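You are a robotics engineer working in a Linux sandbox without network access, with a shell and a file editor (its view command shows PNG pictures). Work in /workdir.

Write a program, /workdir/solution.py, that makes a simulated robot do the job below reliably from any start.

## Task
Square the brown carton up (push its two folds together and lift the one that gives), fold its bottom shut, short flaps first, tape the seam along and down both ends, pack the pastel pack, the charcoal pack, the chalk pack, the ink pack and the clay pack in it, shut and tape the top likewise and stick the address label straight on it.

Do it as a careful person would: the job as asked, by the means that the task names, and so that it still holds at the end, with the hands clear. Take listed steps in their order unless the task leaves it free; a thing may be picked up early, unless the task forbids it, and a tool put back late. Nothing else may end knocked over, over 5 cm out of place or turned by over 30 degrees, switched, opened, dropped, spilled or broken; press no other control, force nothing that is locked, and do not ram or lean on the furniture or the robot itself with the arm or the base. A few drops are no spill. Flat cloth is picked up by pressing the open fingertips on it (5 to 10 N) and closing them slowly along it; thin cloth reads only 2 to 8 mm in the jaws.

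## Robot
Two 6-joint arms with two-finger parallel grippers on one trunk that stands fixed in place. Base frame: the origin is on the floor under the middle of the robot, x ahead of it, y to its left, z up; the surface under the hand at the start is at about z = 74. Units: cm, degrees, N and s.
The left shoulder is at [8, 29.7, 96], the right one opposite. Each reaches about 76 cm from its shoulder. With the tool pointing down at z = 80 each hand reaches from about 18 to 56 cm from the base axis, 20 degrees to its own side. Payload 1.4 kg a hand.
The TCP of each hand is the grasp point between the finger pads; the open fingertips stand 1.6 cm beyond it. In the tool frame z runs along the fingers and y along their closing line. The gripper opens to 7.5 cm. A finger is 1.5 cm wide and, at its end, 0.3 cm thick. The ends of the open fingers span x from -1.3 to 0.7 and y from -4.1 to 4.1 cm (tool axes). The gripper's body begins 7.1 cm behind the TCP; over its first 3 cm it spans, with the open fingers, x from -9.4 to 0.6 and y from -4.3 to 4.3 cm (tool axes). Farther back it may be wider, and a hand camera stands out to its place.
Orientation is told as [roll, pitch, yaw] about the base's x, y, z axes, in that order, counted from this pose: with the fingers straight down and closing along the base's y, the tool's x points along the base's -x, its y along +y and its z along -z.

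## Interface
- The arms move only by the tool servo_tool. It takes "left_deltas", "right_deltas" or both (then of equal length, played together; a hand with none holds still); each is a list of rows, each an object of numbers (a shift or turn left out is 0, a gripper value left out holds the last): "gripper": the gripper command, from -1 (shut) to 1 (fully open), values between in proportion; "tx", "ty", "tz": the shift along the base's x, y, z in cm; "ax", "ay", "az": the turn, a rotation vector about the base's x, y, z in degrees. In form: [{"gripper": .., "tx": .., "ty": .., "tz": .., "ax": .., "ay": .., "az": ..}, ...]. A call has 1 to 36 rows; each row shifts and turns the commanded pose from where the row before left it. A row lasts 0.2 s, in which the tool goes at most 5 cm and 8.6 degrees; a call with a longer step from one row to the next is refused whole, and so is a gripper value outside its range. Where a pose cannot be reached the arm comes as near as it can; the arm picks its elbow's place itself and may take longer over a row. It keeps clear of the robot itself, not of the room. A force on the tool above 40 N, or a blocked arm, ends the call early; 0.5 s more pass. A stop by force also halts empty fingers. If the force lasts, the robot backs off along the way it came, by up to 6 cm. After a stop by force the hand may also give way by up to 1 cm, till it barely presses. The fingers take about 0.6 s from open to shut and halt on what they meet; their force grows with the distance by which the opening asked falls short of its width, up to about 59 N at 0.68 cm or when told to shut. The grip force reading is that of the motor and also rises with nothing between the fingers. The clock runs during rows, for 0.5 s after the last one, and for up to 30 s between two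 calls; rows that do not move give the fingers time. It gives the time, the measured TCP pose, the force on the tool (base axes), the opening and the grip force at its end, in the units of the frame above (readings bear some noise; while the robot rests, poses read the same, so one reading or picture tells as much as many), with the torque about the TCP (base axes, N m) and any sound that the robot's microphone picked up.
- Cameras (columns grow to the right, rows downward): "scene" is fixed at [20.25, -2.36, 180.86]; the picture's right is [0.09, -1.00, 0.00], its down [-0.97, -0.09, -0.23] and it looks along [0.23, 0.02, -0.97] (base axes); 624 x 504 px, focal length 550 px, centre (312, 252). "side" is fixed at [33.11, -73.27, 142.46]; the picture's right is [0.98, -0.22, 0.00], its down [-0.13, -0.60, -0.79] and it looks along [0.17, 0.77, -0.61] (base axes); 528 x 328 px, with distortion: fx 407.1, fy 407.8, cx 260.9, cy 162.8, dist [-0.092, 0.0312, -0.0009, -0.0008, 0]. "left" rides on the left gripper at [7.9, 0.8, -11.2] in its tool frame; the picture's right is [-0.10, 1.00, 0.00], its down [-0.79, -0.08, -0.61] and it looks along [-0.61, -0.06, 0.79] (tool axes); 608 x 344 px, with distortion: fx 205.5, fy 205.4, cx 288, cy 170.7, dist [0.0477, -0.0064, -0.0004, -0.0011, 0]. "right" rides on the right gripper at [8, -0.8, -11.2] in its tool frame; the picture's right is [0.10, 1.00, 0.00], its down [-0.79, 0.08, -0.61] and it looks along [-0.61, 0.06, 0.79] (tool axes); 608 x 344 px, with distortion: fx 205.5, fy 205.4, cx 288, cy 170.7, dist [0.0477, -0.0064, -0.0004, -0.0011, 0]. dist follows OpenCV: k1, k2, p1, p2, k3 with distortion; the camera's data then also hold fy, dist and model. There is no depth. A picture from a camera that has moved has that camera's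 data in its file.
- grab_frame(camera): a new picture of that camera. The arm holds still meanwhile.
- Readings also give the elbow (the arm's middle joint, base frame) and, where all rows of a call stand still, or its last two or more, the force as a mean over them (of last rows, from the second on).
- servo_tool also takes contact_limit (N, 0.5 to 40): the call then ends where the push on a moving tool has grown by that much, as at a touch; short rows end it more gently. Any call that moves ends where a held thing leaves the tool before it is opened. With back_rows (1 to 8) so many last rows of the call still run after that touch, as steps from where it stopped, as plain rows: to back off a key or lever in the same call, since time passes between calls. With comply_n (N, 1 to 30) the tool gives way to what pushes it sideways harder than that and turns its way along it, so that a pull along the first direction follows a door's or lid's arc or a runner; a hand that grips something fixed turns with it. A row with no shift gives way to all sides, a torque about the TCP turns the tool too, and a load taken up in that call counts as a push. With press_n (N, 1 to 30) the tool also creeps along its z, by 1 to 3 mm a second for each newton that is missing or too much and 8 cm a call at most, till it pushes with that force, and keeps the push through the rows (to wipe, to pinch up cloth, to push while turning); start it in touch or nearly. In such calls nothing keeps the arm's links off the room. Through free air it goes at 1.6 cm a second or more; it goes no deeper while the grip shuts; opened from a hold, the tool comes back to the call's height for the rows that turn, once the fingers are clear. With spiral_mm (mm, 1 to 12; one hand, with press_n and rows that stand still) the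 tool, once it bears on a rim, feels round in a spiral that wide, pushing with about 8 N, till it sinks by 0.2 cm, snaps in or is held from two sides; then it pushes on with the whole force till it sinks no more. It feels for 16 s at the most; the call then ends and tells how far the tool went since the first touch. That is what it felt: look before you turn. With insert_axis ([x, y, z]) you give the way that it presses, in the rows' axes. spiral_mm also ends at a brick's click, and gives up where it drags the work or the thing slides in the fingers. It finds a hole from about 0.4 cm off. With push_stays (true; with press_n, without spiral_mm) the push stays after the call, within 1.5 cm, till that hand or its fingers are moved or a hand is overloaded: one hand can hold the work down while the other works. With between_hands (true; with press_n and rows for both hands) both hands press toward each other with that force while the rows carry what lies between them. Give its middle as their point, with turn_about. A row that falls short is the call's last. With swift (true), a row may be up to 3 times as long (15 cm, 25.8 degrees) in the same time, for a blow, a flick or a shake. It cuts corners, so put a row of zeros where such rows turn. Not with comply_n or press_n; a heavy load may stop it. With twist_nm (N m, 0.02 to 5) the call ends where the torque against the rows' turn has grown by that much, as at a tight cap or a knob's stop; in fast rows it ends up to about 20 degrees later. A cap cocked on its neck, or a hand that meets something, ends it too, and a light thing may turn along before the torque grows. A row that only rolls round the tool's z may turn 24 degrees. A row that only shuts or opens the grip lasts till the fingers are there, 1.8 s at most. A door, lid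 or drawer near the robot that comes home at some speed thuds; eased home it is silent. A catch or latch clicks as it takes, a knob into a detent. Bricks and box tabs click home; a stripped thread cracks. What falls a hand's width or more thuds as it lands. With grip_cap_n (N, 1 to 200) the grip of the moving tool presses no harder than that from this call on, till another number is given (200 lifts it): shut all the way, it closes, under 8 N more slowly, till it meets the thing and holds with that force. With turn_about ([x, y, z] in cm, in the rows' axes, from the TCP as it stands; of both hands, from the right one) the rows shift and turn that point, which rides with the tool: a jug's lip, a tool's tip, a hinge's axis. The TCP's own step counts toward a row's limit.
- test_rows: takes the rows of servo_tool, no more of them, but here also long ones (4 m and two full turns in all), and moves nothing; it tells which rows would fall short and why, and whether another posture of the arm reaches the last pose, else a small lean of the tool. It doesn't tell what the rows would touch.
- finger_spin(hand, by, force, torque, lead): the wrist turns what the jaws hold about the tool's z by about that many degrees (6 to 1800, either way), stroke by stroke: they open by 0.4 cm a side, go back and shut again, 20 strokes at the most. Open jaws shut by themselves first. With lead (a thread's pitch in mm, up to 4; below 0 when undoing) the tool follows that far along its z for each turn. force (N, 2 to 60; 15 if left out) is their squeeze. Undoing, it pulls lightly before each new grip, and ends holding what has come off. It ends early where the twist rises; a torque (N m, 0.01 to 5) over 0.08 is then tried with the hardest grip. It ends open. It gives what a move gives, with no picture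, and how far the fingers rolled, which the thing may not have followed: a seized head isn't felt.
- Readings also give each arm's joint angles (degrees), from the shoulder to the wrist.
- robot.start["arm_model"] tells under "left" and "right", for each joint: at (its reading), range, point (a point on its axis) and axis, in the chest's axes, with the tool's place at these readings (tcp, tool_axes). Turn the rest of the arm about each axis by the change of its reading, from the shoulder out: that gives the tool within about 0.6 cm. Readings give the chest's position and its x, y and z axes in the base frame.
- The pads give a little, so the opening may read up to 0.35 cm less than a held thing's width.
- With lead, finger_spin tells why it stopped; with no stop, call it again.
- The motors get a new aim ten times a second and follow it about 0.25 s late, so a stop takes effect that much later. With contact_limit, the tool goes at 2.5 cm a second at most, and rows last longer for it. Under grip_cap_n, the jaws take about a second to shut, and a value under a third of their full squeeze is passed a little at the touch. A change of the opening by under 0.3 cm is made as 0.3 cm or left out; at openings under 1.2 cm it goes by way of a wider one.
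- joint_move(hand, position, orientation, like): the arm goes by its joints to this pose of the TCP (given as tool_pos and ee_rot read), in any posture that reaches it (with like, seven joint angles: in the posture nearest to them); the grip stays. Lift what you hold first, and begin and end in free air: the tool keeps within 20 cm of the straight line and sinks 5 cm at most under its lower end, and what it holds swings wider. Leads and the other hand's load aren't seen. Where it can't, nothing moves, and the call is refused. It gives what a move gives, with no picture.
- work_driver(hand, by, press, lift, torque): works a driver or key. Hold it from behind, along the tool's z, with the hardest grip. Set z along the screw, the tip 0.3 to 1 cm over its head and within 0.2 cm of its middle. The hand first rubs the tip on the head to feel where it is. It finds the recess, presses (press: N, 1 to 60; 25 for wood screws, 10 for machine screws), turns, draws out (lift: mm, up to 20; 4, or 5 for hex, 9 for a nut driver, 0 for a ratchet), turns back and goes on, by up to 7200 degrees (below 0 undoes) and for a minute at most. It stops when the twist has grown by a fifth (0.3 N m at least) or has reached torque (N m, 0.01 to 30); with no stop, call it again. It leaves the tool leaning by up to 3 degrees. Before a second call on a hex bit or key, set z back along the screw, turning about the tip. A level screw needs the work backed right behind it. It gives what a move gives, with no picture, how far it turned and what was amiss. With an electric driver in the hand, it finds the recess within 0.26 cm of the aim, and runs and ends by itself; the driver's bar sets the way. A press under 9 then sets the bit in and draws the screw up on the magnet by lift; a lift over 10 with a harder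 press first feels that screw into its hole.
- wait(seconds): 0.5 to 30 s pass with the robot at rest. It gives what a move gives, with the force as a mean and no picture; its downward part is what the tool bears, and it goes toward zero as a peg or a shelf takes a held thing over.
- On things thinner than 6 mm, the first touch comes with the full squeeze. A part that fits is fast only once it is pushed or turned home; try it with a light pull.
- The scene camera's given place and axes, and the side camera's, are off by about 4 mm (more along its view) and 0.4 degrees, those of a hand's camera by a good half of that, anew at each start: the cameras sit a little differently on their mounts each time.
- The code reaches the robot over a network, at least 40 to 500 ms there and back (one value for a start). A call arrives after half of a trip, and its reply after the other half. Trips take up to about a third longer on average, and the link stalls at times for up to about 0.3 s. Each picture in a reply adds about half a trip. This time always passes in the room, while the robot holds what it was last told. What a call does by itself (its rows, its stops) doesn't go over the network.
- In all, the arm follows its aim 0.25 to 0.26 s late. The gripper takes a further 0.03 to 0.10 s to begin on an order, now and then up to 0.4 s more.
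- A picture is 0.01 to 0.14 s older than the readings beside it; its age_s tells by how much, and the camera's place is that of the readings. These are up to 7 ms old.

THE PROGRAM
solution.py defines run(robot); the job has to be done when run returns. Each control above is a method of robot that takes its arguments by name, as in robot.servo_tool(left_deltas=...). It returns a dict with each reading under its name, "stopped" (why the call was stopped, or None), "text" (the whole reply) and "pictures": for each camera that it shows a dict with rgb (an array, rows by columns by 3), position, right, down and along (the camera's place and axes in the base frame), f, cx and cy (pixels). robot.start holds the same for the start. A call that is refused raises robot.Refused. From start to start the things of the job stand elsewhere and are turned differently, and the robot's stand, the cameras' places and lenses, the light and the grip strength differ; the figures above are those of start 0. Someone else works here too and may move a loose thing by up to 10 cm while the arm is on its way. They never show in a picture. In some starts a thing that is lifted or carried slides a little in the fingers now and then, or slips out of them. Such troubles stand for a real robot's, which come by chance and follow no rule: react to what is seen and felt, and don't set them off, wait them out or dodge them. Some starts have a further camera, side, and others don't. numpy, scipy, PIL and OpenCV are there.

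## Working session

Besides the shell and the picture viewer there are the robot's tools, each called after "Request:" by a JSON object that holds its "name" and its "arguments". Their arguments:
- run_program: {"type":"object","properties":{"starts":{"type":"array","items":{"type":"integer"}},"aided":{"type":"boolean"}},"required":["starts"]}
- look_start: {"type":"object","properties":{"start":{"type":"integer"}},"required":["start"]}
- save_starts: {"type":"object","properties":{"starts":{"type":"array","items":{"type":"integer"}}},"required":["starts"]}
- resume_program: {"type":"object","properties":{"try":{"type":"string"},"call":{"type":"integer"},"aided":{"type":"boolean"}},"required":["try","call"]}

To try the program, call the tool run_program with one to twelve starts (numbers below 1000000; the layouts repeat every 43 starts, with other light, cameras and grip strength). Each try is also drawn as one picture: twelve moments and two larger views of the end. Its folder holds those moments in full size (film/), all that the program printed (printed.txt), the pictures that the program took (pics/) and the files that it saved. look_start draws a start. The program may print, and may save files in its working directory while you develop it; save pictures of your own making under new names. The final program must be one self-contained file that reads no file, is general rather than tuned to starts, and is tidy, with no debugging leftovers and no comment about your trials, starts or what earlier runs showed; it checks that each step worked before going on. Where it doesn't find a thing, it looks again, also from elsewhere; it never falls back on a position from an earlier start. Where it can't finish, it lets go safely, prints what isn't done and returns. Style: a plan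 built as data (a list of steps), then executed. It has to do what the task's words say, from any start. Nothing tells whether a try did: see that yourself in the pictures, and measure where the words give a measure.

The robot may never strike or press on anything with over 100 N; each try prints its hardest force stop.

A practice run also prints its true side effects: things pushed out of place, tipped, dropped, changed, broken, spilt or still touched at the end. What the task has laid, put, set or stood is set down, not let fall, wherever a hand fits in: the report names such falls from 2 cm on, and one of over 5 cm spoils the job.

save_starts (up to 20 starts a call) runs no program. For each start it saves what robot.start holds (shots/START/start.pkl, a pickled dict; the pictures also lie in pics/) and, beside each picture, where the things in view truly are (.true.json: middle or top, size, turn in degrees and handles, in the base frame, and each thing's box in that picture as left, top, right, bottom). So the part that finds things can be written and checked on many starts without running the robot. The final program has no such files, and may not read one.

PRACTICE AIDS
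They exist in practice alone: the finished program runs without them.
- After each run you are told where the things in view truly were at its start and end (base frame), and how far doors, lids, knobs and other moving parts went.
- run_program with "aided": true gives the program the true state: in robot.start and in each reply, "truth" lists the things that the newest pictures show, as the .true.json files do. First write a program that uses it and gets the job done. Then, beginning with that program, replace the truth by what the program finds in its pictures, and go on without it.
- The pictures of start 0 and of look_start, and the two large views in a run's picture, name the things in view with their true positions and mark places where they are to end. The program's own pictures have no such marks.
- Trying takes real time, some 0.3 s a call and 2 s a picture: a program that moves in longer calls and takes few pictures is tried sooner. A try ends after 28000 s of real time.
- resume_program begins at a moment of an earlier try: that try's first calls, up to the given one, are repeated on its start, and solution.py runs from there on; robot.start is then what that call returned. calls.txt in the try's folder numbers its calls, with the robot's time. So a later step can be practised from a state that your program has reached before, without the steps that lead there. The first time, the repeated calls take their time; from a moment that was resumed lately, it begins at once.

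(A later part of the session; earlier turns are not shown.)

```bash
cd /workdir; cat > stat.py <<'E'
import json,glob,pickle,os
import numpy as np
for i in range(43):
    if not os.path.exists(f'/workdir/shots/{i}'): continue
    s=pickle.load(open(f'/workdir/shots/{i}/start.pkl','rb'))
    th={}
    for f in glob.glob(f'/workdir/shots/{i}/pics/*.true.json'):
        for t in json.load(open(f))['things']: th[t['name']]=t
    c=th.get('brown carton',{})
    g=th.get('red tape gun',{})
    print(i,len(s['pictures']),'carton',c.get('centre'),c.get('yaw'),'label',th.get('address label',{}).get('centre'),th.get('address label',{}).get('yaw'),'gun',g.get('centre'),g.get('yaw'),'cam',np.round(s['pictures']['scene']['position']),s['pictures']['scene']['f'])
E
mv stat.py st.py; python3 st.py; python3 -c "
import json
for t in json.load(open('/workdir/shots/4/pics/000_scene.true.json'))['things']: print(t)
for t in json.load(open('/workdir/shots/4/pics/000_right.true.json'))['things']: print(t)
"
```

```text
0 4 carton [40.0, 3.1, 74.2] -71.0 label [71.5, -22.8, 81.5] -119.0 gun None None cam [ 20.  -2. 181.] 550.0
1 4 carton [36.3, 5.3, 74.2] -88.0 label [65.6, -23.7, 81.5] -78.0 gun None None cam [ 18.   5. 183.] 557.2
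2 4 carton [35.4, 7.2, 74.2] -86.0 label [60.7, -26.3, 81.5] -79.0 gun None None cam [ 21.  30. 183.] 422.1
3 4 carton [30.1, 4.7, 74.2] -68.0 label [60.8, -21.1, 81.5] -123.0 gun None None cam [  6.  14. 178.] 546.1
4 4 carton [40.5, 5.5, 74.2] -90.0 label [64.5, -21.0, 81.5] -90.0 gun [42.4, -29.6, 76.9] 2.0 cam [ 20. -12. 183.] 458.1
5 4 carton [35.5, 5.5, 74.2] -90.0 label [59.5, -21.0, 81.5] -90.0 gun None None cam [ 23.  25. 176.] 513.6
6 4 carton [41.6, 5.3, 74.2] -80.0 label [63.5, -19.7, 81.5] -94.0 gun None None cam [ 25.   8. 175.] 477.5
7 4 carton [39.1, 5.5, 74.2] -94.0 label [63.0, -21.6, 81.5] -92.0 gun None None cam [ 16.  33. 173.] 654.9
8 4 carton [33.0, 4.7, 74.2] -102.0 label [64.5, -21.6, 81.5] -66.0 gun None None cam [  1.  -3. 180.] 516.4
9 4 carton [33.3, 9.1, 74.2] -77.0 label [73.6, -19.0, 81.5] -115.0 gun None None cam [  5.  -7. 217.] 692.4
10 4 carton None None label [74.5, -16.0, 81.5] -90.0 gun [52.4, -24.6, 76.9] 2.0 cam [ 36.   8. 181.] 549.9
11 4 carton [38.4, 6.7, 74.2] -86.0 label [73.9, -13.1, 81.5] -82.0 gun None None cam [  7.  41. 210.] 692.4
12 4 carton None None label [77.2, -23.1, 81.5] -84.0 gun None None cam [ 36.  17. 184.] 491.7
13 4 carton [40.5, 5.5, 74.2] -90.0 label [64.5, -21.0, 81.5] -90.0 gun None None cam [ 64.  -3. 178.] 432.4
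14 4 carton [40.5, 5.5, 74.2] -90.0 label [64.5, -21.0, 81.5] -90.0 gun None None cam [ -3.  33. 210.] 692.4
15 4 carton [40.5, 5.5, 74.2] -90.0 label [64.5, -21.0, 81.5] -90.0 gun None None cam [ 24.  21. 180.] 602.2
16 4 carton [50.5, 5.5, 74.2] -90.0 label [74.5, -21.0, 81.5] -90.0 gun None None cam [ 32. -14. 178.] 534.9
17 4 carton [36.8, 7.4, 74.2] -69.0 label [68.7, -22.9, 81.5] -108.0 gun None None cam [ 27.  25. 184.] 418.5
18 4 carton [37.6, 17.9, 74.2] -112.0 label [68.2, -9.7, 81.5] -69.0 gun [36.8, -18.6, 76.9] 16.0 cam [ 19.  27. 182.] 544.5
19 4 carton [40.5, 5.5, 74.2] -90.0 label [64.5, -21.0, 81.5] -90.0 gun None None cam [ 18.  31. 178.] 446.2
20 4 carton None None label [75.1, -21.0, 81.5] -93.0 gun [52.0, -21.8, 76.9] -4.0 cam [ 44.  31. 182.] 398.1
21 4 carton [34.9, 13.6, 74.2] -76.0 label [72.5, -11.6, 81.5] -91.0 gun None None cam [ 25.  34. 183.] 622.2
22 4 carton [35.5, 5.5, 74.2] -90.0 label [59.5, -21.0, 81.5] -90.0 gun [37.4, -29.6, 76.9] 2.0 cam [ 20. -30. 174.] 637.0
23 4 carton [35.5, 10.2, 74.2] -77.0 label [67.2, -24.8, 81.5] -90.0 gun None None cam [ 30.   8. 184.] 393.8
24 4 carton [36.2, 15.8, 74.2] -81.0 label [65.1, -12.3, 81.5] -78.0 gun None None cam [ 44.   8. 182.] 439.6
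25 4 carton [34.4, 4.1, 74.2] -86.0 label [74.9, -19.7, 81.5] -80.0 gun None None cam [ 25.   3. 185.] 477.6
26 4 carton [50.5, 5.5, 74.2] -90.0 label [73.8, -25.0, 81.5] -82.0 gun [51.1, -27.6, 76.9] 3.0 cam [ 31. -14. 178.] 633.7
27 4 carton [34.3, 5.5, 74.2] -87.0 label [59.9, -24.1, 81.5] -77.0 gun None None cam [ 16.  15. 180.] 540.1
28 4 carton [46.3, 4.0, 74.2] -84.0 label [75.4, -23.5, 81.5] -102.0 gun None None cam [ 33.   4. 184.] 521.4
29 4 carton [40.6, 6.0, 74.2] -85.0 label [66.6, -20.1, 81.5] -86.0 gun None None cam [ 30.  11. 180.] 438.2
30 4 carton [40.5, 5.5, 74.2] -90.0 label [64.5, -21.0, 81.5] -90.0 gun [42.4, -29.6, 76.9] 2.0 cam [  2. -15. 210.] 692.4
31 4 carton [43.8, 4.2, 74.2] -89.0 label [69.8, -26.3, 81.5] -96.0 gun None None cam [ 30.  17. 185.] 584.1
32 4 carton [36.3, 3.9, 74.2] -78.0 label [67.7, -17.5, 81.5] -94.0 gun [45.3, -29.8, 76.9] -4.0 cam [ 10. -22. 178.] 628.5
33 4 carton [45.7, 9.4, 74.2] -87.0 label [68.4, -13.6, 81.5] -78.0 gun [42.7, -25.2, 76.9] -7.0 cam [ 26. -14. 179.] 658.4
34 4 carton [38.6, 10.0, 74.2] -90.0 label [59.0, -16.4, 81.5] -79.0 gun [36.6, -23.0, 76.9] 3.0 cam [ 12.   2. 178.] 593.5
35 4 carton [35.5, 5.5, 74.2] -90.0 label [59.5, -21.0, 81.5] -90.0 gun [37.4, -29.6, 76.9] 2.0 cam [ 13.  10. 180.] 589.8
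36 4 carton [35.5, 5.5, 74.2] -90.0 label [59.5, -21.0, 81.5] -90.0 gun None None cam [ 17.  -3. 179.] 568.1
37 4 carton [28.1, 4.6, 74.2] -103.0 label [58.0, -21.0, 81.5] -73.0 gun [32.9, -31.7, 76.9] -7.0 cam [ 25. -17. 182.] 591.7
38 4 carton [38.9, 4.4, 74.2] -79.0 label [68.8, -22.7, 81.5] -79.0 gun None None cam [ 61.   2. 184.] 489.3
39 4 carton [33.1, 3.2, 74.2] -80.0 label [68.5, -21.7, 81.5] -100.0 gun None None cam [ 27.   6. 185.] 414.4
{'name': 'brown carton', 'centre': [40.5, 5.5, 74.2], 'size': [22.0, 10.1, 0.4], 'yaw': -90.0, 'tilt': 0, 'foot_top_z': [74.0, 74.3]}
{'name': 'pastel pack', 'centre': [35.9, 23.8, 75.2], 'size': [5.6, 8.5, 2.4], 'yaw': -16.0, 'tilt': 0, 'foot_top_z': [74.0, 76.4], 'box': [258, 182, 291, 222]}
{'name': 'brown carton inside', 'top': [36.0, 5.5, 81.8], 'size': [20.8, 13.8], 'yaw': -90.0}
{'name': 'charcoal pack', 'centre': [31.1, 35.8, 75.1], 'size': [4.0, 10.0, 2.2], 'yaw': -125.0, 'tilt': 0, 'foot_top_z': [74.0, 76.2], 'box': [211, 167, 252, 186]}
{'name': 'chalk pack', 'centre': [58.0, 35.6, 75.4], 'size': [5.2, 8.2, 2.8], 'yaw': -139.0, 'tilt': 0, 'foot_top_z': [74.0, 76.8], 'box': [300, 105, 335, 134]}
{'name': 'ink pack', 'centre': [47.5, 28.8, 76.0], 'size': [4.2, 6.2, 4.0], 'yaw': 31.0, 'tilt': 0, 'foot_top_z': [74.0, 78.0], 'box': [286, 145, 315, 174]}
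{'name': 'clay pack', 'centre': [60.2, 21.6, 75.2], 'size': [4.5, 7.0, 2.4], 'yaw': 34.0, 'tilt': 0, 'foot_top_z': [74.0, 76.4], 'box': [341, 141, 374, 169]}
{'name': 'address label', 'centre': [64.5, -21.0, 81.5], 'size': [7.6, 11.4, 0.0], 'yaw': -90.0, 'tilt': 0, 'foot_top_z': [81.4, 81.6], 'box': [461, 245, 521, 301]}
{'name': 'red tape gun', 'centre': [42.4, -29.6, 76.9], 'size': [30.7, 12.5, 5.8], 'yaw': 2.0, 'tilt': 0, 'foot_top_z': [74.0, 79.8], 'handles': [[33.1, -31.6, 76.9]], 'box': [385, 325, 506, 419]}
{'name': 'yellow t-shirt', 'centre': [48.1, -52.8, 77.2], 'corners': [[40.0, -47.2, 75.1], [49.4, -64.7, 75.1], [60.1, -58.2, 74.2], [49.3, -42.8, 75.2]], 'top_z': 84.6, 'own_corners': [[48.9, -64.4, 74.2], [51.4, -50.5, 74.1], [43.4, -51.8, 74.1], [50.9, -56.8, 76.3]], 'lies_open': 0.2, 'neck': [47.1, -60.8, 77.8], 'box': [487, 394, 576, 478]}
{'name': 'brown carton left bottom flap', 'centre': [32.0, 9.0, 74.8], 'handles': [[29.0, 6.6, 74.9]], 'moves': 'turns', 'axis': [0.0, -1.0, 0.03], 'pivot': [35.8, 9.0, 74.8], 'now': 0.0, 'shut_open': [90.0, 0.0], 'box': [267, 226, 327, 291]}
{'name': 'brown carton left wall', 'centre': [40.5, 9.0, 74.8], 'moves': 'turns', 'axis': [-1.0, 0.0, 0.0], 'pivot': [40.5, 1.5, 74.9], 'now': 2.0, 'shut_open': [90.0, 0.0], 'box': [291, 204, 359, 273]}
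{'name': 'brown carton left top flap', 'centre': [49.0, 9.0, 74.8], 'handles': [[52.0, 9.0, 74.8]], 'moves': 'turns', 'axis': [0.0, 1.0, -0.03], 'pivot': [45.2, 9.0, 74.8], 'now': 0.0, 'shut_open': [90.0, 0.0], 'box': [323, 188, 383, 250]}
{'name': 'brown carton front bottom flap', 'centre': [31.6, 5.5, 74.2], 'handles': [[28.6, 9.1, 74.2]], 'moves': 'turns', 'axis': [0.0, 1.0, 0.0], 'pivot': [35.4, 5.5, 74.2], 'now': 0.0, 'shut_open': [90.0, 0.0], 'box': [266, 245, 327, 314]}
{'name': 'brown carton right bottom flap', 'centre': [32.0, -13.0, 74.4], 'handles': [[29.0, -10.6, 74.4]], 'moves': 'turns', 'axis': [0.0, 1.0, -0.03], 'pivot': [35.8, -13.0, 74.4], 'now': -0.0, 'shut_open': [90.0, 0.0]}
{'name': 'brown carton front top flap', 'centre': [49.4, 5.5, 74.2], 'handles': [[52.4, 5.5, 74.2]], 'moves': 'turns', 'axis': [0.0, -1.0, 0.0], 'pivot': [45.6, 5.5, 74.2], 'now': 0.0, 'shut_open': [90.0, 0.0], 'box': [347, 188, 385, 250]}
{'name': 'brown carton', 'centre': [40.5, 5.5, 74.2], 'size': [22.0, 10.1, 0.4], 'yaw': -90.0, 'tilt': 0, 'foot_top_z': [74.0, 74.3]}
{'name': 'pastel pack', 'centre': [35.9, 23.8, 75.2], 'size': [5.6, 8.5, 2.4], 'yaw': -16.0, 'tilt': 0, 'foot_top_z': [74.0, 76.4]}
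{'name': 'brown carton inside', 'top': [36.0, 5.5, 81.8], 'size': [20.8, 13.8], 'yaw': -90.0}
{'name': 'charcoal pack', 'centre': [31.1, 35.8, 75.1], 'size': [4.0, 10.0, 2.2], 'yaw': -125.0, 'tilt': 0, 'foot_top_z': [74.0, 76.2]}
{'name': 'chalk pack', 'centre': [58.0, 35.6, 75.4], 'size': [5.2, 8.2, 2.8], 'yaw': -139.0, 'tilt': 0, 'foot_top_z': [74.0, 76.8]}
{'name': 'ink pack', 'centre': [47.5, 28.8, 76.0], 'size': [4.2, 6.2, 4.0], 'yaw': 31.0, 'tilt': 0, 'foot_top_z': [74.0, 78.0]}
{'name': 'clay pack', 'centre': [60.2, 21.6, 75.2], 'size': [4.5, 7.0, 2.4], 'yaw': 34.0, 'tilt': 0, 'foot_top_z': [74.0, 76.4], 'box': [539, 212, 598, 243]}
{'name': 'address label', 'centre': [64.5, -21.0, 81.5], 'size': [7.6, 11.4, 0.0], 'yaw': -90.0, 'tilt': 0, 'foot_top_z': [81.4, 81.6]}
{'name': 'red tape gun', 'centre': [42.4, -29.6, 76.9], 'size': [30.7, 12.5, 5.8], 'yaw': 2.0, 'tilt': 0, 'foot_top_z': [74.0, 79.8], 'handles': [[33.1, -31.6, 76.9]], 'box': [307, 56, 387, 227]}
{'name': 'yellow t-shirt', 'centre': [48.1, -52.8, 77.2], 'corners': [[40.0, -47.2, 75.1], [49.4, -64.7, 75.1], [60.1, -58.2, 74.2], [49.3, -42.8, 75.2]], 'top_z': 84.6, 'own_corners': [[48.9, -64.4, 74.2], [51.4, -50.5, 74.1], [43.4, -51.8, 74.1], [50.9, -56.8, 76.3]], 'lies_open': 0.2, 'neck': [47.1, -60.8, 77.8], 'box': [161, 138, 275, 221]}
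{'name': 'brown carton left bottom flap', 'centre': [32.0, 9.0, 74.8], 'handles': [[29.0, 6.6, 74.9]], 'moves': 'turns', 'axis': [0.0, -1.0, 0.03], 'pivot': [35.8, 9.0, 74.8], 'now': 0.0, 'shut_open': [90.0, 0.0], 'box': [569, 77, 611, 124]}
{'name': 'brown carton left wall', 'centre': [40.5, 9.0, 74.8], 'moves': 'turns', 'axis': [-1.0, 0.0, 0.0], 'pivot': [40.5, 1.5, 74.9], 'now': 2.0, 'shut_open': [90.0, 0.0], 'box': [519, 121, 610, 173]}
{'name': 'brown carton left top flap', 'centre': [49.0, 9.0, 74.8], 'handles': [[52.0, 9.0, 74.8]], 'moves': 'turns', 'axis': [0.0, 1.0, -0.03], 'pivot': [45.2, 9.0, 74.8], 'now': 0.0, 'shut_open': [90.0, 0.0], 'box': [492, 171, 606, 202]}
{'name': 'brown carton front bottom flap', 'centre': [31.6, 5.5, 74.2], 'handles': [[28.6, 9.1, 74.2]], 'moves': 'turns', 'axis': [0.0, 1.0, 0.0], 'pivot': [35.4, 5.5, 74.2], 'now': 0.0, 'shut_open': [90.0, 0.0], 'box': [555, 60, 612, 119]}
{'name': 'brown carton right bottom flap', 'centre': [32.0, -13.0, 74.4], 'handles': [[29.0, -10.6, 74.4]], 'moves': 'turns', 'axis': [0.0, 1.0, -0.03], 'pivot': [35.8, -13.0, 74.4], 'now': -0.0, 'shut_open': [90.0, 0.0], 'box': [415, 65, 440, 117]}
{'name': 'brown carton front top flap', 'centre': [49.4, 5.5, 74.2], 'handles': [[52.4, 5.5, 74.2]], 'moves': 'turns', 'axis': [0.0, -1.0, 0.0], 'pivot': [45.6, 5.5, 74.2], 'now': 0.0, 'shut_open': [90.0, 0.0], 'box': [492, 174, 516, 199]}
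```

```bash
cd /workdir; python3 -c "
import cv2,numpy as np
a=cv2.imread('shots/4/pics/000_right.png')
cv2.imwrite('v/a.png',cv2.resize(a,None,fx=2.5,fy=2.5,interpolation=cv2.INTER_CUBIC))
ims=[cv2.imread(f'shots/{i}/pics/000_side.png') for i in range(12)]
cv2.imwrite('v/b.png',np.vstack([np.hstack(ims[k:k+3]) for k in range(0,12,3)]))
"
```

```text
(no output)
```

View /workdir/v/a.png

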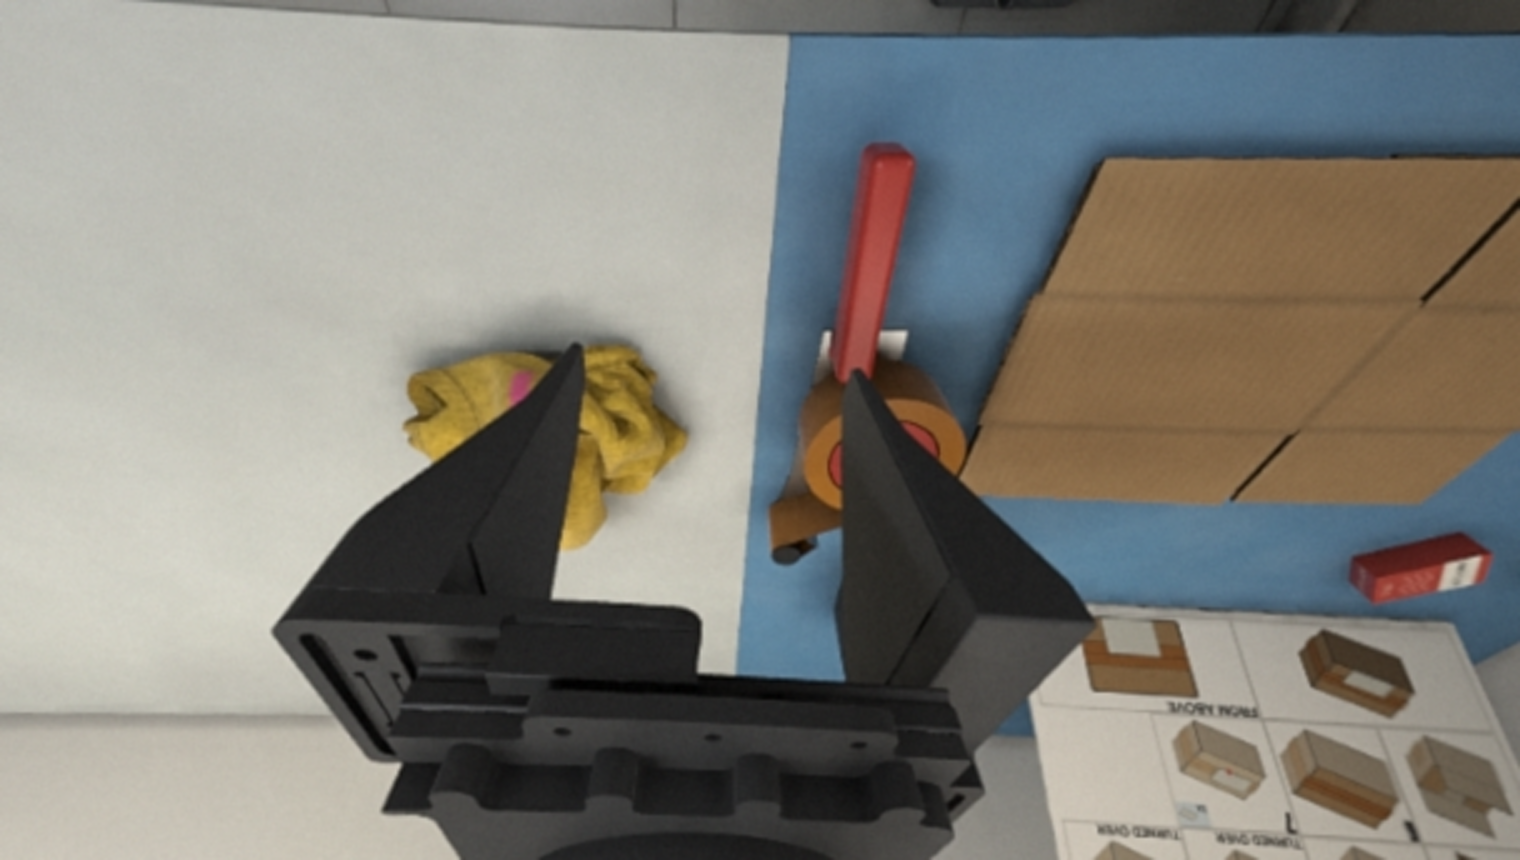

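View /workdir/v/b.png

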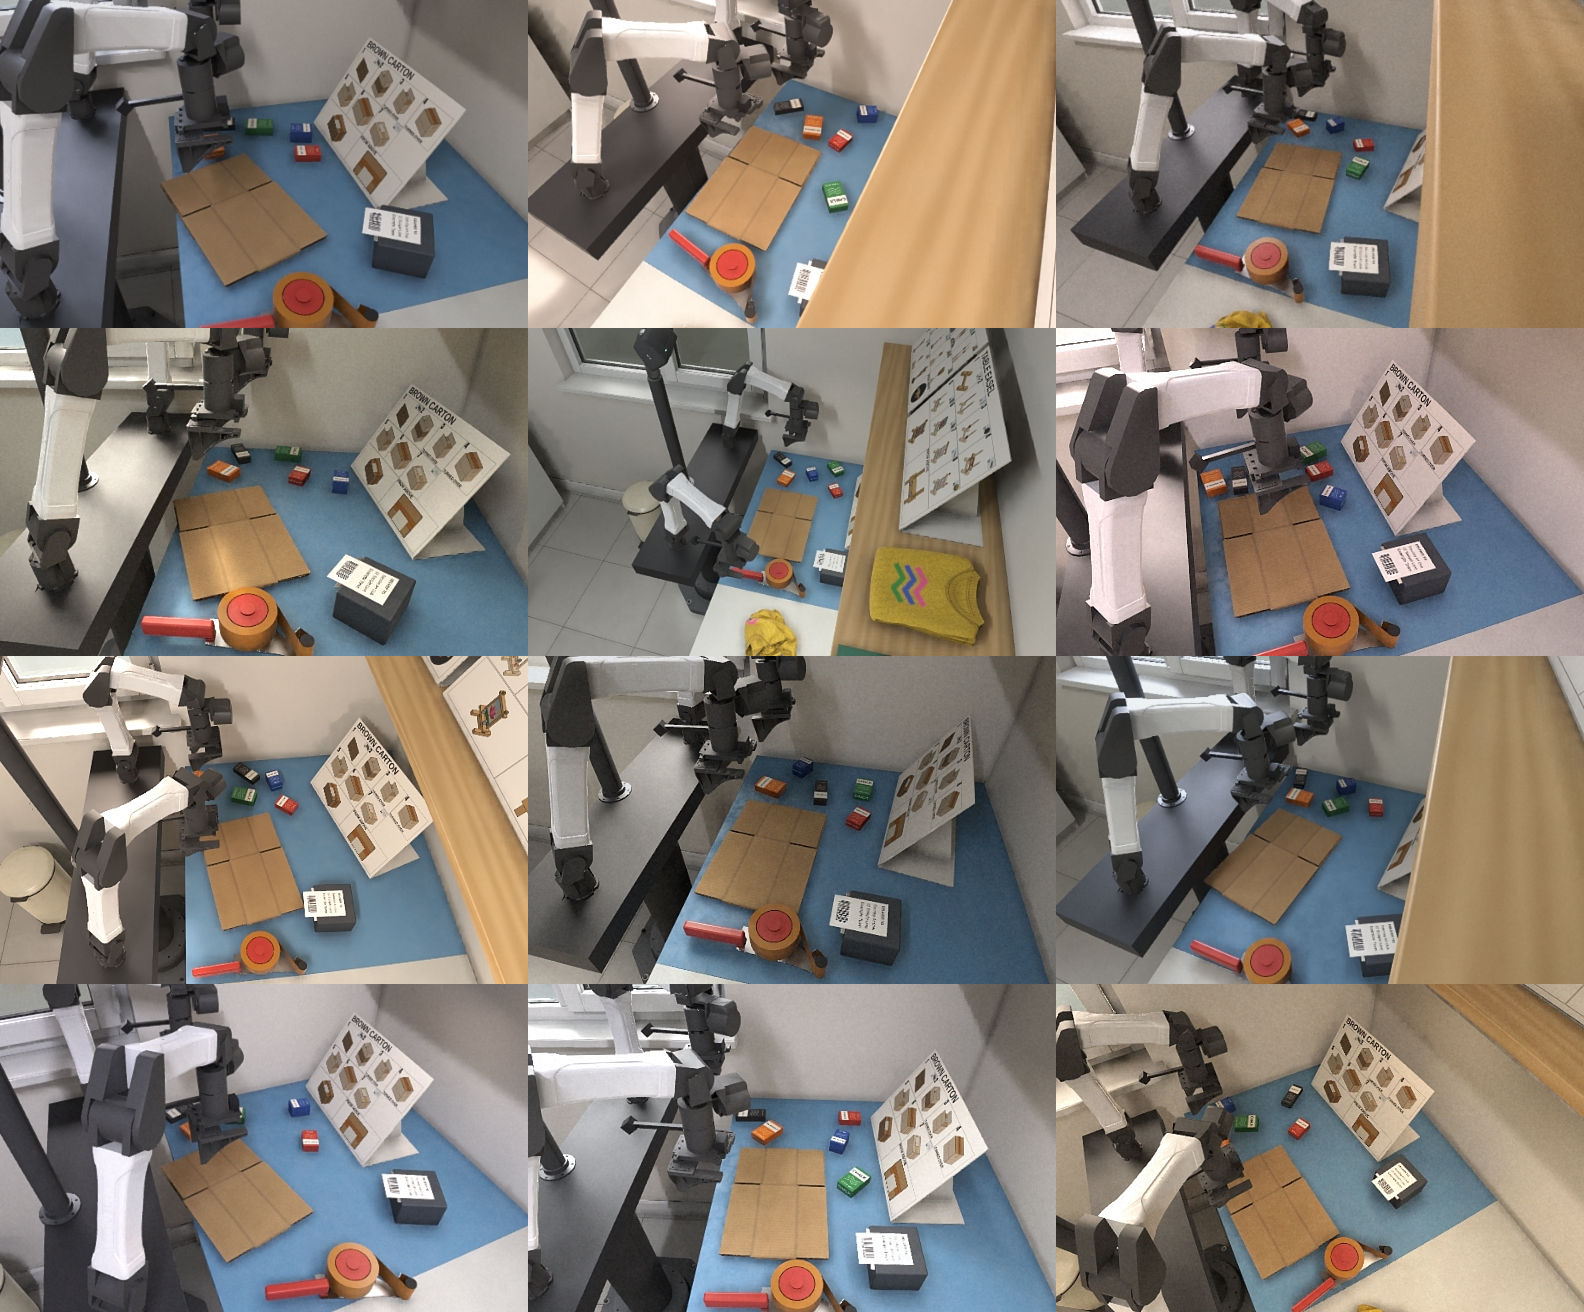

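```bash
cd /workdir; cat > solution.py <<'E'
import numpy as np, os, sys, time, pickle
from scipy.spatial.transform import Rotation as Rot
R0 = np.diag([-1.,1.,-1.])
def R_of(rpy): return Rot.from_euler('xyz', rpy, degrees=True).as_matrix() @ R0
def run(robot):
    print(os.getcwd(), os.listdir('.'), os.path.exists('/workdir/shots'), sys.version)
    print([m for m in dir(robot) if not m.startswith('_')])
    st = robot.start
    print({k:v for k,v in st.items() if k not in('pictures','text','arm_model','truth')})
    print(st.get('truth'))
    cur = {h:(np.array(st[h+'_tool_pos']), R_of(st[h+'_ee_rot'])) for h in('left','right')}
    def go(h,p,rpy,g=None):
        p0,Ra=cur[h]; p=np.array(p,float); Rb=R_of(rpy)
        rv=Rot.from_matrix(Rb@Ra.T).as_rotvec(degrees=True)
        n=int(max(1,np.ceil(np.linalg.norm(p-p0)/3),np.ceil(np.linalg.norm(rv)/7)))
        d=(p-p0)/n; rv=rv/n
        rows=[dict(tx=d[0],ty=d[1],tz=d[2],ax=rv[0],ay=rv[1],az=rv[2]) for _ in range(n)]
        if g is not None: rows[0]['gripper']=g
        t=time.time()
        r=robot.servo_tool(**{h+'_deltas':rows})
        print('GO',h,p,rpy,'->',r[h+'_tool_pos'],r[h+'_ee_rot'],r['stopped'],list(r['pictures']),round(time.time()-t,1))
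        cur[h]=(p,Rb)
        return r
    r=go('right',[44,-32,90],[0,0,0]); print(r['text']); print({k:v for k,v in r.items() if k not in('pictures','text')})
    r=robot.grab_frame(camera='right'); print(r['text']); print(r.keys())
    print(robot.test_rows(right_deltas=[dict(tx=60)]))
    go('right',[49,-33,85],[0,0,0]); robot.grab_frame(camera='right')
    go('right',[52,-33,84],[0,-25,0]); robot.grab_frame(camera='right')
    go('right',[52,-33,90],[0,0,0])
    go('right',[53,-32,85],[0,0,-90]); robot.grab_frame(camera='right')
    go('right',[53,-32,88],[0,0,0])
    go('right',[53,-34,85],[0,0,90]); robot.grab_frame(camera='right')
    go('right',[52,-25,92],[0,0,0])
    go('right',[57,-21,88],[0,-15,0]); robot.grab_frame(camera='right')
    go('right',[52,-19,82],[0,-45,0]); robot.grab_frame(camera='right')
    go('right',[45,-25,95],[0,0,0])
    robot.grab_frame(camera='scene')
E
```

```text
(no output)
```

Request:
{"name": "run_program", "arguments": {"starts": [4], "aided": true}}

```text
start 4: the program ran to its end; ended at 35 s after 20 calls; force stops 0; side effects: none; picture: runs/003_start4/film.png
truly, at the start (base frame, cm): brown carton middle [40.5, 5.5, 74.2], turned -90.0 degrees; pastel pack middle [35.9, 23.8, 75.2], turned -16.0 degrees; brown carton inside top [36.0, 5.5, 81.8], turned -90.0 degrees; charcoal pack middle [31.1, 35.8, 75.1], turned -125.0 degrees; chalk pack middle [58.0, 35.6, 75.4], turned -139.0 degrees; ink pack middle [47.5, 28.8, 76.0], turned 31.0 degrees; clay pack middle [60.2, 21.6, 75.2], turned 34.0 degrees; address label middle [64.5, -21.0, 81.5], turned -90.0 degrees; red tape gun middle [42.4, -29.6, 76.9], turned 2.0 degrees; yellow t-shirt middle [48.1, -52.8, 77.2], its own corners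 (two of the hem, then the upper outer ends) [[48.9, -64.4, 74.2], [51.4, -50.5, 74.1], [43.4, -51.8, 74.1], [50.9, -56.8, 76.3]], the middle of its top edge [47.1, -60.8, 77.8], 20% lying open; brown carton left bottom flap middle [32.0, 9.0, 74.8], turned to 0.0 degrees (shut 90.0, open 0.0); brown carton left wall middle [40.5, 9.0, 74.8], turned to 2.0 degrees (shut 90.0, open 0.0); brown carton left top flap middle [49.0, 9.0, 74.8], turned to 0.0 degrees (shut 90.0, open 0.0); brown carton front bottom flap middle [31.6, 5.5, 74.2], turned to 0.0 degrees (shut 90.0, open 0.0); brown carton right bottom flap middle [32.0, -13.0, 74.4], turned to -0.0 degrees (shut 90.0, open 0.0); brown carton front top flap middle [49.4, 5.5, 74.2], turned to 0.0 degrees (shut 90.0, open 0.0)
truly, at the end (base frame, cm): brown carton middle [40.5, 5.5, 74.2], turned -90.0 degrees; pastel pack middle [35.9, 23.8, 75.2], turned -16.0 degrees; brown carton inside top [36.0, 5.5, 81.8], turned -90.0 degrees; charcoal pack middle [31.1, 35.8, 75.1], turned -125.0 degrees; chalk pack middle [58.0, 35.6, 75.4], turned -139.0 degrees; ink pack middle [47.5, 28.8, 76.0], turned 31.0 degrees; clay pack middle [60.2, 21.6, 75.2], turned 34.0 degrees; address label middle [64.5, -21.0, 81.5], turned -90.0 degrees; red tape gun middle [42.4, -29.6, 76.9], turned 2.0 degrees; brown carton right wall middle [40.5, -13.0, 74.4], turned to 2.0 degrees (shut 90.0, open 0.0); brown carton right top flap middle [49.0, -13.0, 74.4], turned to -0.0 degrees (shut 90.0, open 0.0); brown carton back wall middle [40.5, -9.5, 75.1], turned to 178.0 degrees (shut 90.0, open 0.0); brown carton back top flap middle [49.4, -9.5, 75.1], turned to 0.0 degrees (shut 90.0, open 0.0); label feeder middle [67.1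, -21.0, 77.7], turned -90.0 degrees; brown carton back bottom flap middle [31.6, -9.5, 75.1], turned to 0.0 degrees (shut 90.0, open 0.0); brown carton left bottom flap middle [32.0, 9.0, 74.8], turned to 0.0 degrees (shut 90.0, open 0.0)
truly, parts that move: brown carton left bottom flap turns from 90 (shut) to 0 (open) degrees: 0 at the start, 0 to 0 on the way, 0 at the end; brown carton left wall turns from 90 (shut) to 0 (open) degrees: 2 at the start, 2 to 2 on the way, 2 at the end; brown carton left top flap turns from 90 (shut) to 0 (open) degrees: 0 at the start, 0 to 0 on the way, 0 at the end; brown carton front bottom flap turns from 90 (shut) to 0 (open) degrees: 0 at the start, 0 to 0 on the way, 0 at the end; brown carton right bottom flap turns from 90 (shut) to 0 (open) degrees: -0 at the start, -0 to -0 on the way, -0 at the end; brown carton front top flap turns from 90 (shut) to 0 (open) degrees: 0 at the start, 0 to 0 on the way, 0 at the end; brown carton right wall turns from 90 (shut) to 0 (open) degrees: 2 at the start, 2 to 2 on the way, 2 at the end; brown carton right top flap turns from 90 (shut) to 0 (open) degrees: -0 at the start, -0 to -0 on the way, -0 at the end
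 'yaw': 2.0, 'tilt': 0, 'foot_top_z': [74.0, 79.8], 'handles': [[33.1, -31.6, 76.9]]}, {'name': 'yellow t-shirt', 'centre': [48.1, -52.8, 77.2], 'corners': [[40.0, -47.2, 75.1], [49.4, -64.7, 75.1], [60.1, -58.2, 74.2], [49.3, -42.8, 75.2]], 'top_z': 84.6, 'own_corners': [[48.9, -64.4, 74.2], [51.4, -50.5, 74.1], [43.4, -51.8, 74.1], [50.9, -56.8, 76.3]], 'lies_open': 0.2, 'neck': [47.1, -60.8, 77.8]}, {'name': 'brown carton right wall', 'centre': [40.5, -13.0, 74.4], 'moves': 'turns', 'axis': [-1.0, 0.0, 0.0], 'pivot': [40.5, -5.5, 74.3], 'now': 2.0, 'shut_open': [90.0, 0.0]}, {'name': 'brown carton right top flap', 'centre': [49.0, -13.0, 74.4], 'handles': [[52.0, -13.0, 74.4]], 'moves': 'turns', 'axis': [0.0, -1.0, 0.03], 'pivot': [45.2, -13.0, 74.4], 'now': -0.0, 'shut_open': [90.0, 0.0]}, {'name': 'brown carton back wall', 'centre': [40.5, -9.5, 75.1], 'moves': 'turns', 'axis': [-1.0, 0.0, 0.0], 'pivot': [40.5, -20.5, 74.9], 'now': 178.0, 'shut_open': [90.0, 0.0]}, {'name': 'brown carton back top flap', 'centre': [49.4, -9.5, 75.1], 'handles': [[52.4, -9.5, 75.1]], 'moves': 'turns', 'axis': [0.0, 1.0, 0.0], 'pivot': [45.6, -9.5, 75.1], 'now': 0.0, 'shut_open': [90.0, 0.0]}, {'name': 'label feeder', 'centre': [67.1, -21.0, 77.7], 'size': [12.0, 11.8, 7.5], 'yaw': -90.0, 'tilt': 0, 'foot_top_z': [74.0, 81.5]}, {'name': 'brown carton left bottom flap', 'centre': [32.0, 9.0, 74.8], 'handles': [[29.0, 6.6, 74.9]], 'moves': 'turns', 'axis': [0.0, -1.0, 0.03], 'pivot': [35.8, 9.0, 74.8], 'now': 0.0, 'shut_open': [90.0, 0.0]}], 'pictures': {}}
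GO right [ 49. -33.  85.] [0, 0, 0] -> [48.37, -32.7, 85.4] [-0.3, 0.5, 0.1] None [] 1.3
GO right [ 52. -33.  84.] [0, -25, 0] -> [50.67, -32.81, 82.74] [-0.4, -20.4, 0.0] None [] 1.8
GO right [ 52. -33.  90.] [0, 0, 0] -> [53.94, -33.08, 90.73] [0.2, -7.3, -0.2] None [] 1.6
GO right [ 53. -32.  85.] [0, 0, -90] -> [52.56, -31.53, 83.79] [-1.6, -0.5, -88.5] None [] 2.9
GO right [ 53. -32.  88.] [0, 0, 0] -> [53.14, -32.15, 88.3] [-0.5, -2.5, -3.0] None [] 3.0
GO right [ 53. -34.  85.] [0, 0, 90] -> [52.3, -34.13, 83.74] [2.1, -0.6, 86.9] None [] 2.8
GO right [ 52. -25.  92.] [0, 0, 0] -> [52.09, -26.83, 90.87] [0.2, -2.5, 18.1] None [] 2.7
GO right [ 57. -21.  88.] [0, -15, 0] -> [56.33, -22.58, 85.26] [-3.7, -13.7, 18.3] None [] 1.5
GO right [ 52. -19.  82.] [0, -45, 0] -> [50.38, -21.0, 78.48] [-15.1, -37.9, 24.2] None [] 1.8
GO right [ 45. -25.  95.] [0, 0, 0] -> [46.29, -26.88, 93.62] [-1.8, -5.7, 16.7] None [] 2.0
```

```bash
cd /workdir; ls runs/003_start4 runs/003_start4/*/; cut -c1-700 runs/003_start4/printed.txt | head -60; cat runs/003_start4/calls.txt | cut -c1-200
```

```text
runs/003_start4:
calls.txt
film
film.png
pics
printed.txt
solution.py

runs/003_start4/film/:
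00_0s.png
01_5s.png
02_5s.png
03_14s.png
04_22s.png
05_22s.png
06_28s.png
07_28s.png
08_34s.png
09_35s.png
10_35s.png
11_35s.png

runs/003_start4/pics/:
000_left.json
000_left.png
000_right.json
000_right.png
000_scene.json
000_scene.png
000_side.json
000_side.png
002_right.json
002_right.png
005_right.json
005_right.png
008_right.json
008_right.png
012_right.json
012_right.png
016_right.json
016_right.png
020_right.json
020_right.png
022_right.json
022_right.png
025_scene.json
025_scene.png
/workdir/runs/003_start4 ['.link', 'solution.py', 'printed.txt', 'pics'] True 3.13.15 (main, Aug  5 2026, 12:25:43) [GCC 15.3.0]
['Refused', 'start']
{'stopped': None, 'clock': 0.0, 'left_tool_pos': [35.42, 29.76, 95.43], 'left_ee_rot': [-0.7, -0.1, -1.1], 'left_force': [-0.9, 0.7, -0.3], 'left_moment': [-0.05, 0.0, 0.01], 'left_width': 7.51, 'left_finger_force': 0.0, 'left_joint angles': [0.2, 14.5, 0.0, 94.0, 71.3, 89.3, -0.9], 'left_elbow': [14.59, 30.03, 121.61], 'right_tool_pos': [29.88, -39.69, 95.12], 'right_ee_rot': [-0.3, 1.2, -0.5], 'right_force': [0.0, 0.1, 0.3], 'right_moment': [-0.01, 0.0, 0.03], 'right_width': 7.51, 'right_finger_force': 0.1, 'right_joint angles': [-18.6, 7.2, 0.0, 103.7, 70.1, 90.7, -18.1], 'right_elbow': [11.01, -31.68, 122.22], 'chest position': [-0.01, 0.01, 95.99], 'chest axes': [[1.0, 0.0004, 0.0], [-0
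[{'name': 'brown carton', 'centre': [40.5, 5.5, 74.2], 'size': [22.0, 10.1, 0.4], 'yaw': -90.0, 'tilt': 0, 'foot_top_z': [74.0, 74.3]}, {'name': 'pastel pack', 'centre': [35.9, 23.8, 75.2], 'size': [5.6, 8.5, 2.4], 'yaw': -16.0, 'tilt': 0, 'foot_top_z': [74.0, 76.4]}, {'name': 'brown carton inside', 'top': [36.0, 5.5, 81.8], 'size': [20.8, 13.8], 'yaw': -90.0}, {'name': 'charcoal pack', 'centre': [31.1, 35.8, 75.1], 'size': [4.0, 10.0, 2.2], 'yaw': -125.0, 'tilt': 0, 'foot_top_z': [74.0, 76.2]}, {'name': 'chalk pack', 'centre': [58.0, 35.6, 75.4], 'size': [5.2, 8.2, 2.8], 'yaw': -139.0, 'tilt': 0, 'foot_top_z': [74.0, 76.8]}, {'name': 'ink pack', 'centre': [47.5, 28.8, 76.0], 'size': [4.2, 6
GO right [ 44. -32.  90.] [0, 0, 0] -> [43.55, -32.3, 90.61] [-0.4, -0.3, 1.0] None [] 1.5
clock: 2.0
left_tool_pos: [35.43, 29.73, 95.43]
left_ee_rot: [-0.8, -0.1, -1.1]
left_force: [-0.3, -0.5, 0.2]
left_moment: [-0.01, -0.02, -0.02]
left_width: 7.51
left_finger_force: 0.1
left_joint angles: [0.2, 14.5, 0.0, 94.0, 71.3, 89.2, -0.9]
left_elbow: [14.59, 30.03, 121.61]
right_tool_pos: [43.55, -32.3, 90.61]
right_ee_rot: [-0.4, -0.3, 1.0]
right_force: [-2.4, 0.6, -1.6]
right_moment: [-0.05, 0.04, 0.02]
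right_width: 7.51
right_finger_force: 0.1
right_joint angles: [-2.9, 34.2, 0.0, 76.8, 68.7, 90.3, -3.9]
right_elbow: [22.79, -30.79, 117.81]
right joints allow a turn about the tool's z of: [120.0, -120.0]
chest position: [-0.01, 0.01, 95.99]
chest axes: [[1.0, 0.0, 0.0], [0.0, 1.0, 0.0], [0.0, 0.0, 1.0]]
{'stopped': None, 'clock': 2.0, 'left_tool_pos': [35.43, 29.73, 95.43], 'left_ee_rot': [-0.8, -0.1, -1.1], 'left_force': [-0.3, -0.5, 0.2], 'left_moment': [-0.01, -0.02, -0.02], 'left_width': 7.51, 'left_finger_force': 0.1, 'left_joint angles': [0.2, 14.5, 0.0, 94.0, 71.3, 89.2, -0.9], 'left_elbow': [14.59, 30.03, 121.61], 'right_tool_pos': [43.55, -32.3, 90.61], 'right_ee_rot': [-0.4, -0.3, 1.0], 'right_force': [-2.4, 0.6, -1.6], 'right_moment': [-0.05, 0.04, 0.02], 'right_width': 7.51, 'right_finger_force': 0.1, 'right_joint angles': [-2.9, 34.2, 0.0, 76.8, 68.7, 90.3, -3.9], 'right_elbow': [22.79, -30.79, 117.81], "right joints allow a turn about the tool's z of": [120.0, -120.0], 'chest 
taken
dict_keys(['stopped', 'text', 'taken', 'truth', 'pictures'])
{'stopped': None, 'text': 'right hand would fall short: row 1 (row 1: joint 4 at its end (1 is at the shoulder); short by 52.7 cm and 0.0 degrees; no clear posture reaches the last pose from here)', 'right hand would fall short': 'row 1 (row 1: joint 4 at its end (1 is at the shoulder); short by 52.7 cm and 0.0 degrees; no clear posture reaches the last pose from here)', 'truth': [{'name': 'brown carton', 'centre': [40.5, 5.5, 74.2], 'size': [22.0, 10.1, 0.4], 'yaw': -90.0, 'tilt': 0, 'foot_top_z': [74.0, 74.3]}, {'name': 'pastel pack', 'centre': [35.9, 23.8, 75.2], 'size': [5.6, 8.5, 2.4], 'yaw': -16.0, 'tilt': 0, 'foot_top_z': [74.0, 76.4]}, {'name': 'brown carton inside', 'top': [36.0, 5.
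GO right [ 49. -33.  85.] [0, 0, 0] -> [48.37, -32.7, 85.4] [-0.3, 0.5, 0.1] None [] 1.3
GO right [ 52. -33.  84.] [0, -25, 0] -> [50.67, -32.81, 82.74] [-0.4, -20.4, 0.0] None [] 1.8
GO right [ 52. -33.  90.] [0, 0, 0] -> [53.94, -33.08, 90.73] [0.2, -7.3, -0.2] None [] 1.6
GO right [ 53. -32.  85.] [0, 0, -90] -> [52.56, -31.53, 83.79] [-1.6, -0.5, -88.5] None [] 2.9
GO right [ 53. -32.  88.] [0, 0, 0] -> [53.14, -32.15, 88.3] [-0.5, -2.5, -3.0] None [] 3.0
GO right [ 53. -34.  85.] [0, 0, 90] -> [52.3, -34.13, 83.74] [2.1, -0.6, 86.9] None [] 2.8
GO right [ 52. -25.  92.] [0, 0, 0] -> [52.09, -26.83, 90.87] [0.2, -2.5, 18.1] None [] 2.7
GO right [ 57. -21.  88.] [0, -15, 0] -> [56.33, -22.58, 85.26] [-3.7, -13.7, 18.3] None [] 1.5
GO right [ 52. -19.  82.] [0, -45, 0] -> [50.38, -21.0, 78.48] [-15.1, -37.9, 24.2] None [] 1.8
GO right [ 45. -25.  95.] [0, 0, 0] -> [46.29, -26.88, 93.62] [-1.8, -5.7, 16.7] None [] 2.0
1 2.0 s servo_tool
2 2.5 s grab_frame
3 3.3 s test_rows
4 4.9 s servo_tool
5 5.4 s grab_frame
6 7.5 s servo_tool
7 8.0 s grab_frame
8 10.1 s servo_tool
9 13.9 s servo_tool
10 14.4 s grab_frame
11 18.3 s servo_tool
12 21.9 s servo_tool
13 22.6 s grab_frame
14 26.2 s servo_tool
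15 28.2 s servo_tool
16 28.6 s grab_frame
17 30.9 s servo_tool
18 31.5 s grab_frame
19 34.2 s servo_tool
20 34.7 s grab_frame
```

View /workdir/runs/003_start4/film.png

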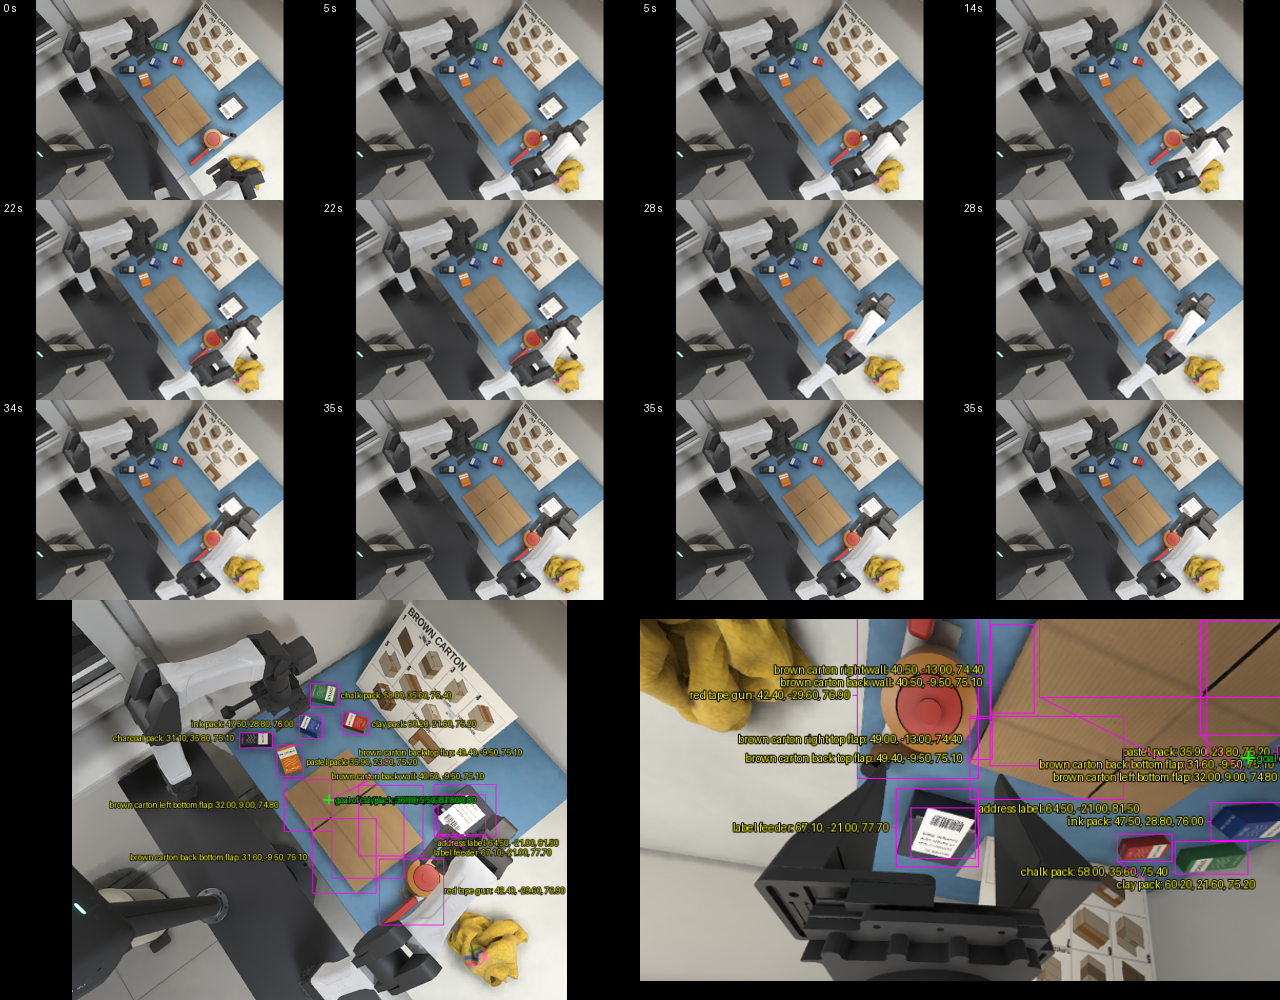

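```bash
cd /workdir; cat > mont.py <<'E'
import sys,cv2,numpy as np,glob,os
# usage: mont.py out cols scale files...
out,cols,sc=sys.argv[1],int(sys.argv[2]),float(sys.argv[3])
ims=[]
for f in sys.argv[4:]:
    crop=None
    if '@' in f: f,c=f.split('@'); crop=list(map(int,c.split(',')))
    a=cv2.imread(f)
    if crop: a=a[crop[1]:crop[3],crop[0]:crop[2]]
    a=cv2.resize(a,None,fx=sc,fy=sc,interpolation=cv2.INTER_CUBIC if sc>1 else cv2.INTER_AREA)
    cv2.putText(a,os.path.basename(f)[:-4],(3,14),0,0.45,(0,255,255),1)
    ims.append(a)
H=max(a.shape[0] for a in ims);W=max(a.shape[1] for a in ims)
rows=(len(ims)+cols-1)//cols
M=np.zeros((rows*H,cols*W,3),np.uint8)
for i,a in enumerate(ims): M[i//cols*H:i//cols*H+a.shape[0],i%cols*W:i%cols*W+a.shape[1]]=a
cv2.imwrite(out,M)
E
d=runs/003_start4/pics; python3 mont.py v/a.png 2 1.4 $d/005_right.png $d/008_right.png $d/012_right.png $d/016_right.png $d/020_right.png $d/022_right.png
```

```text
(no output)
```

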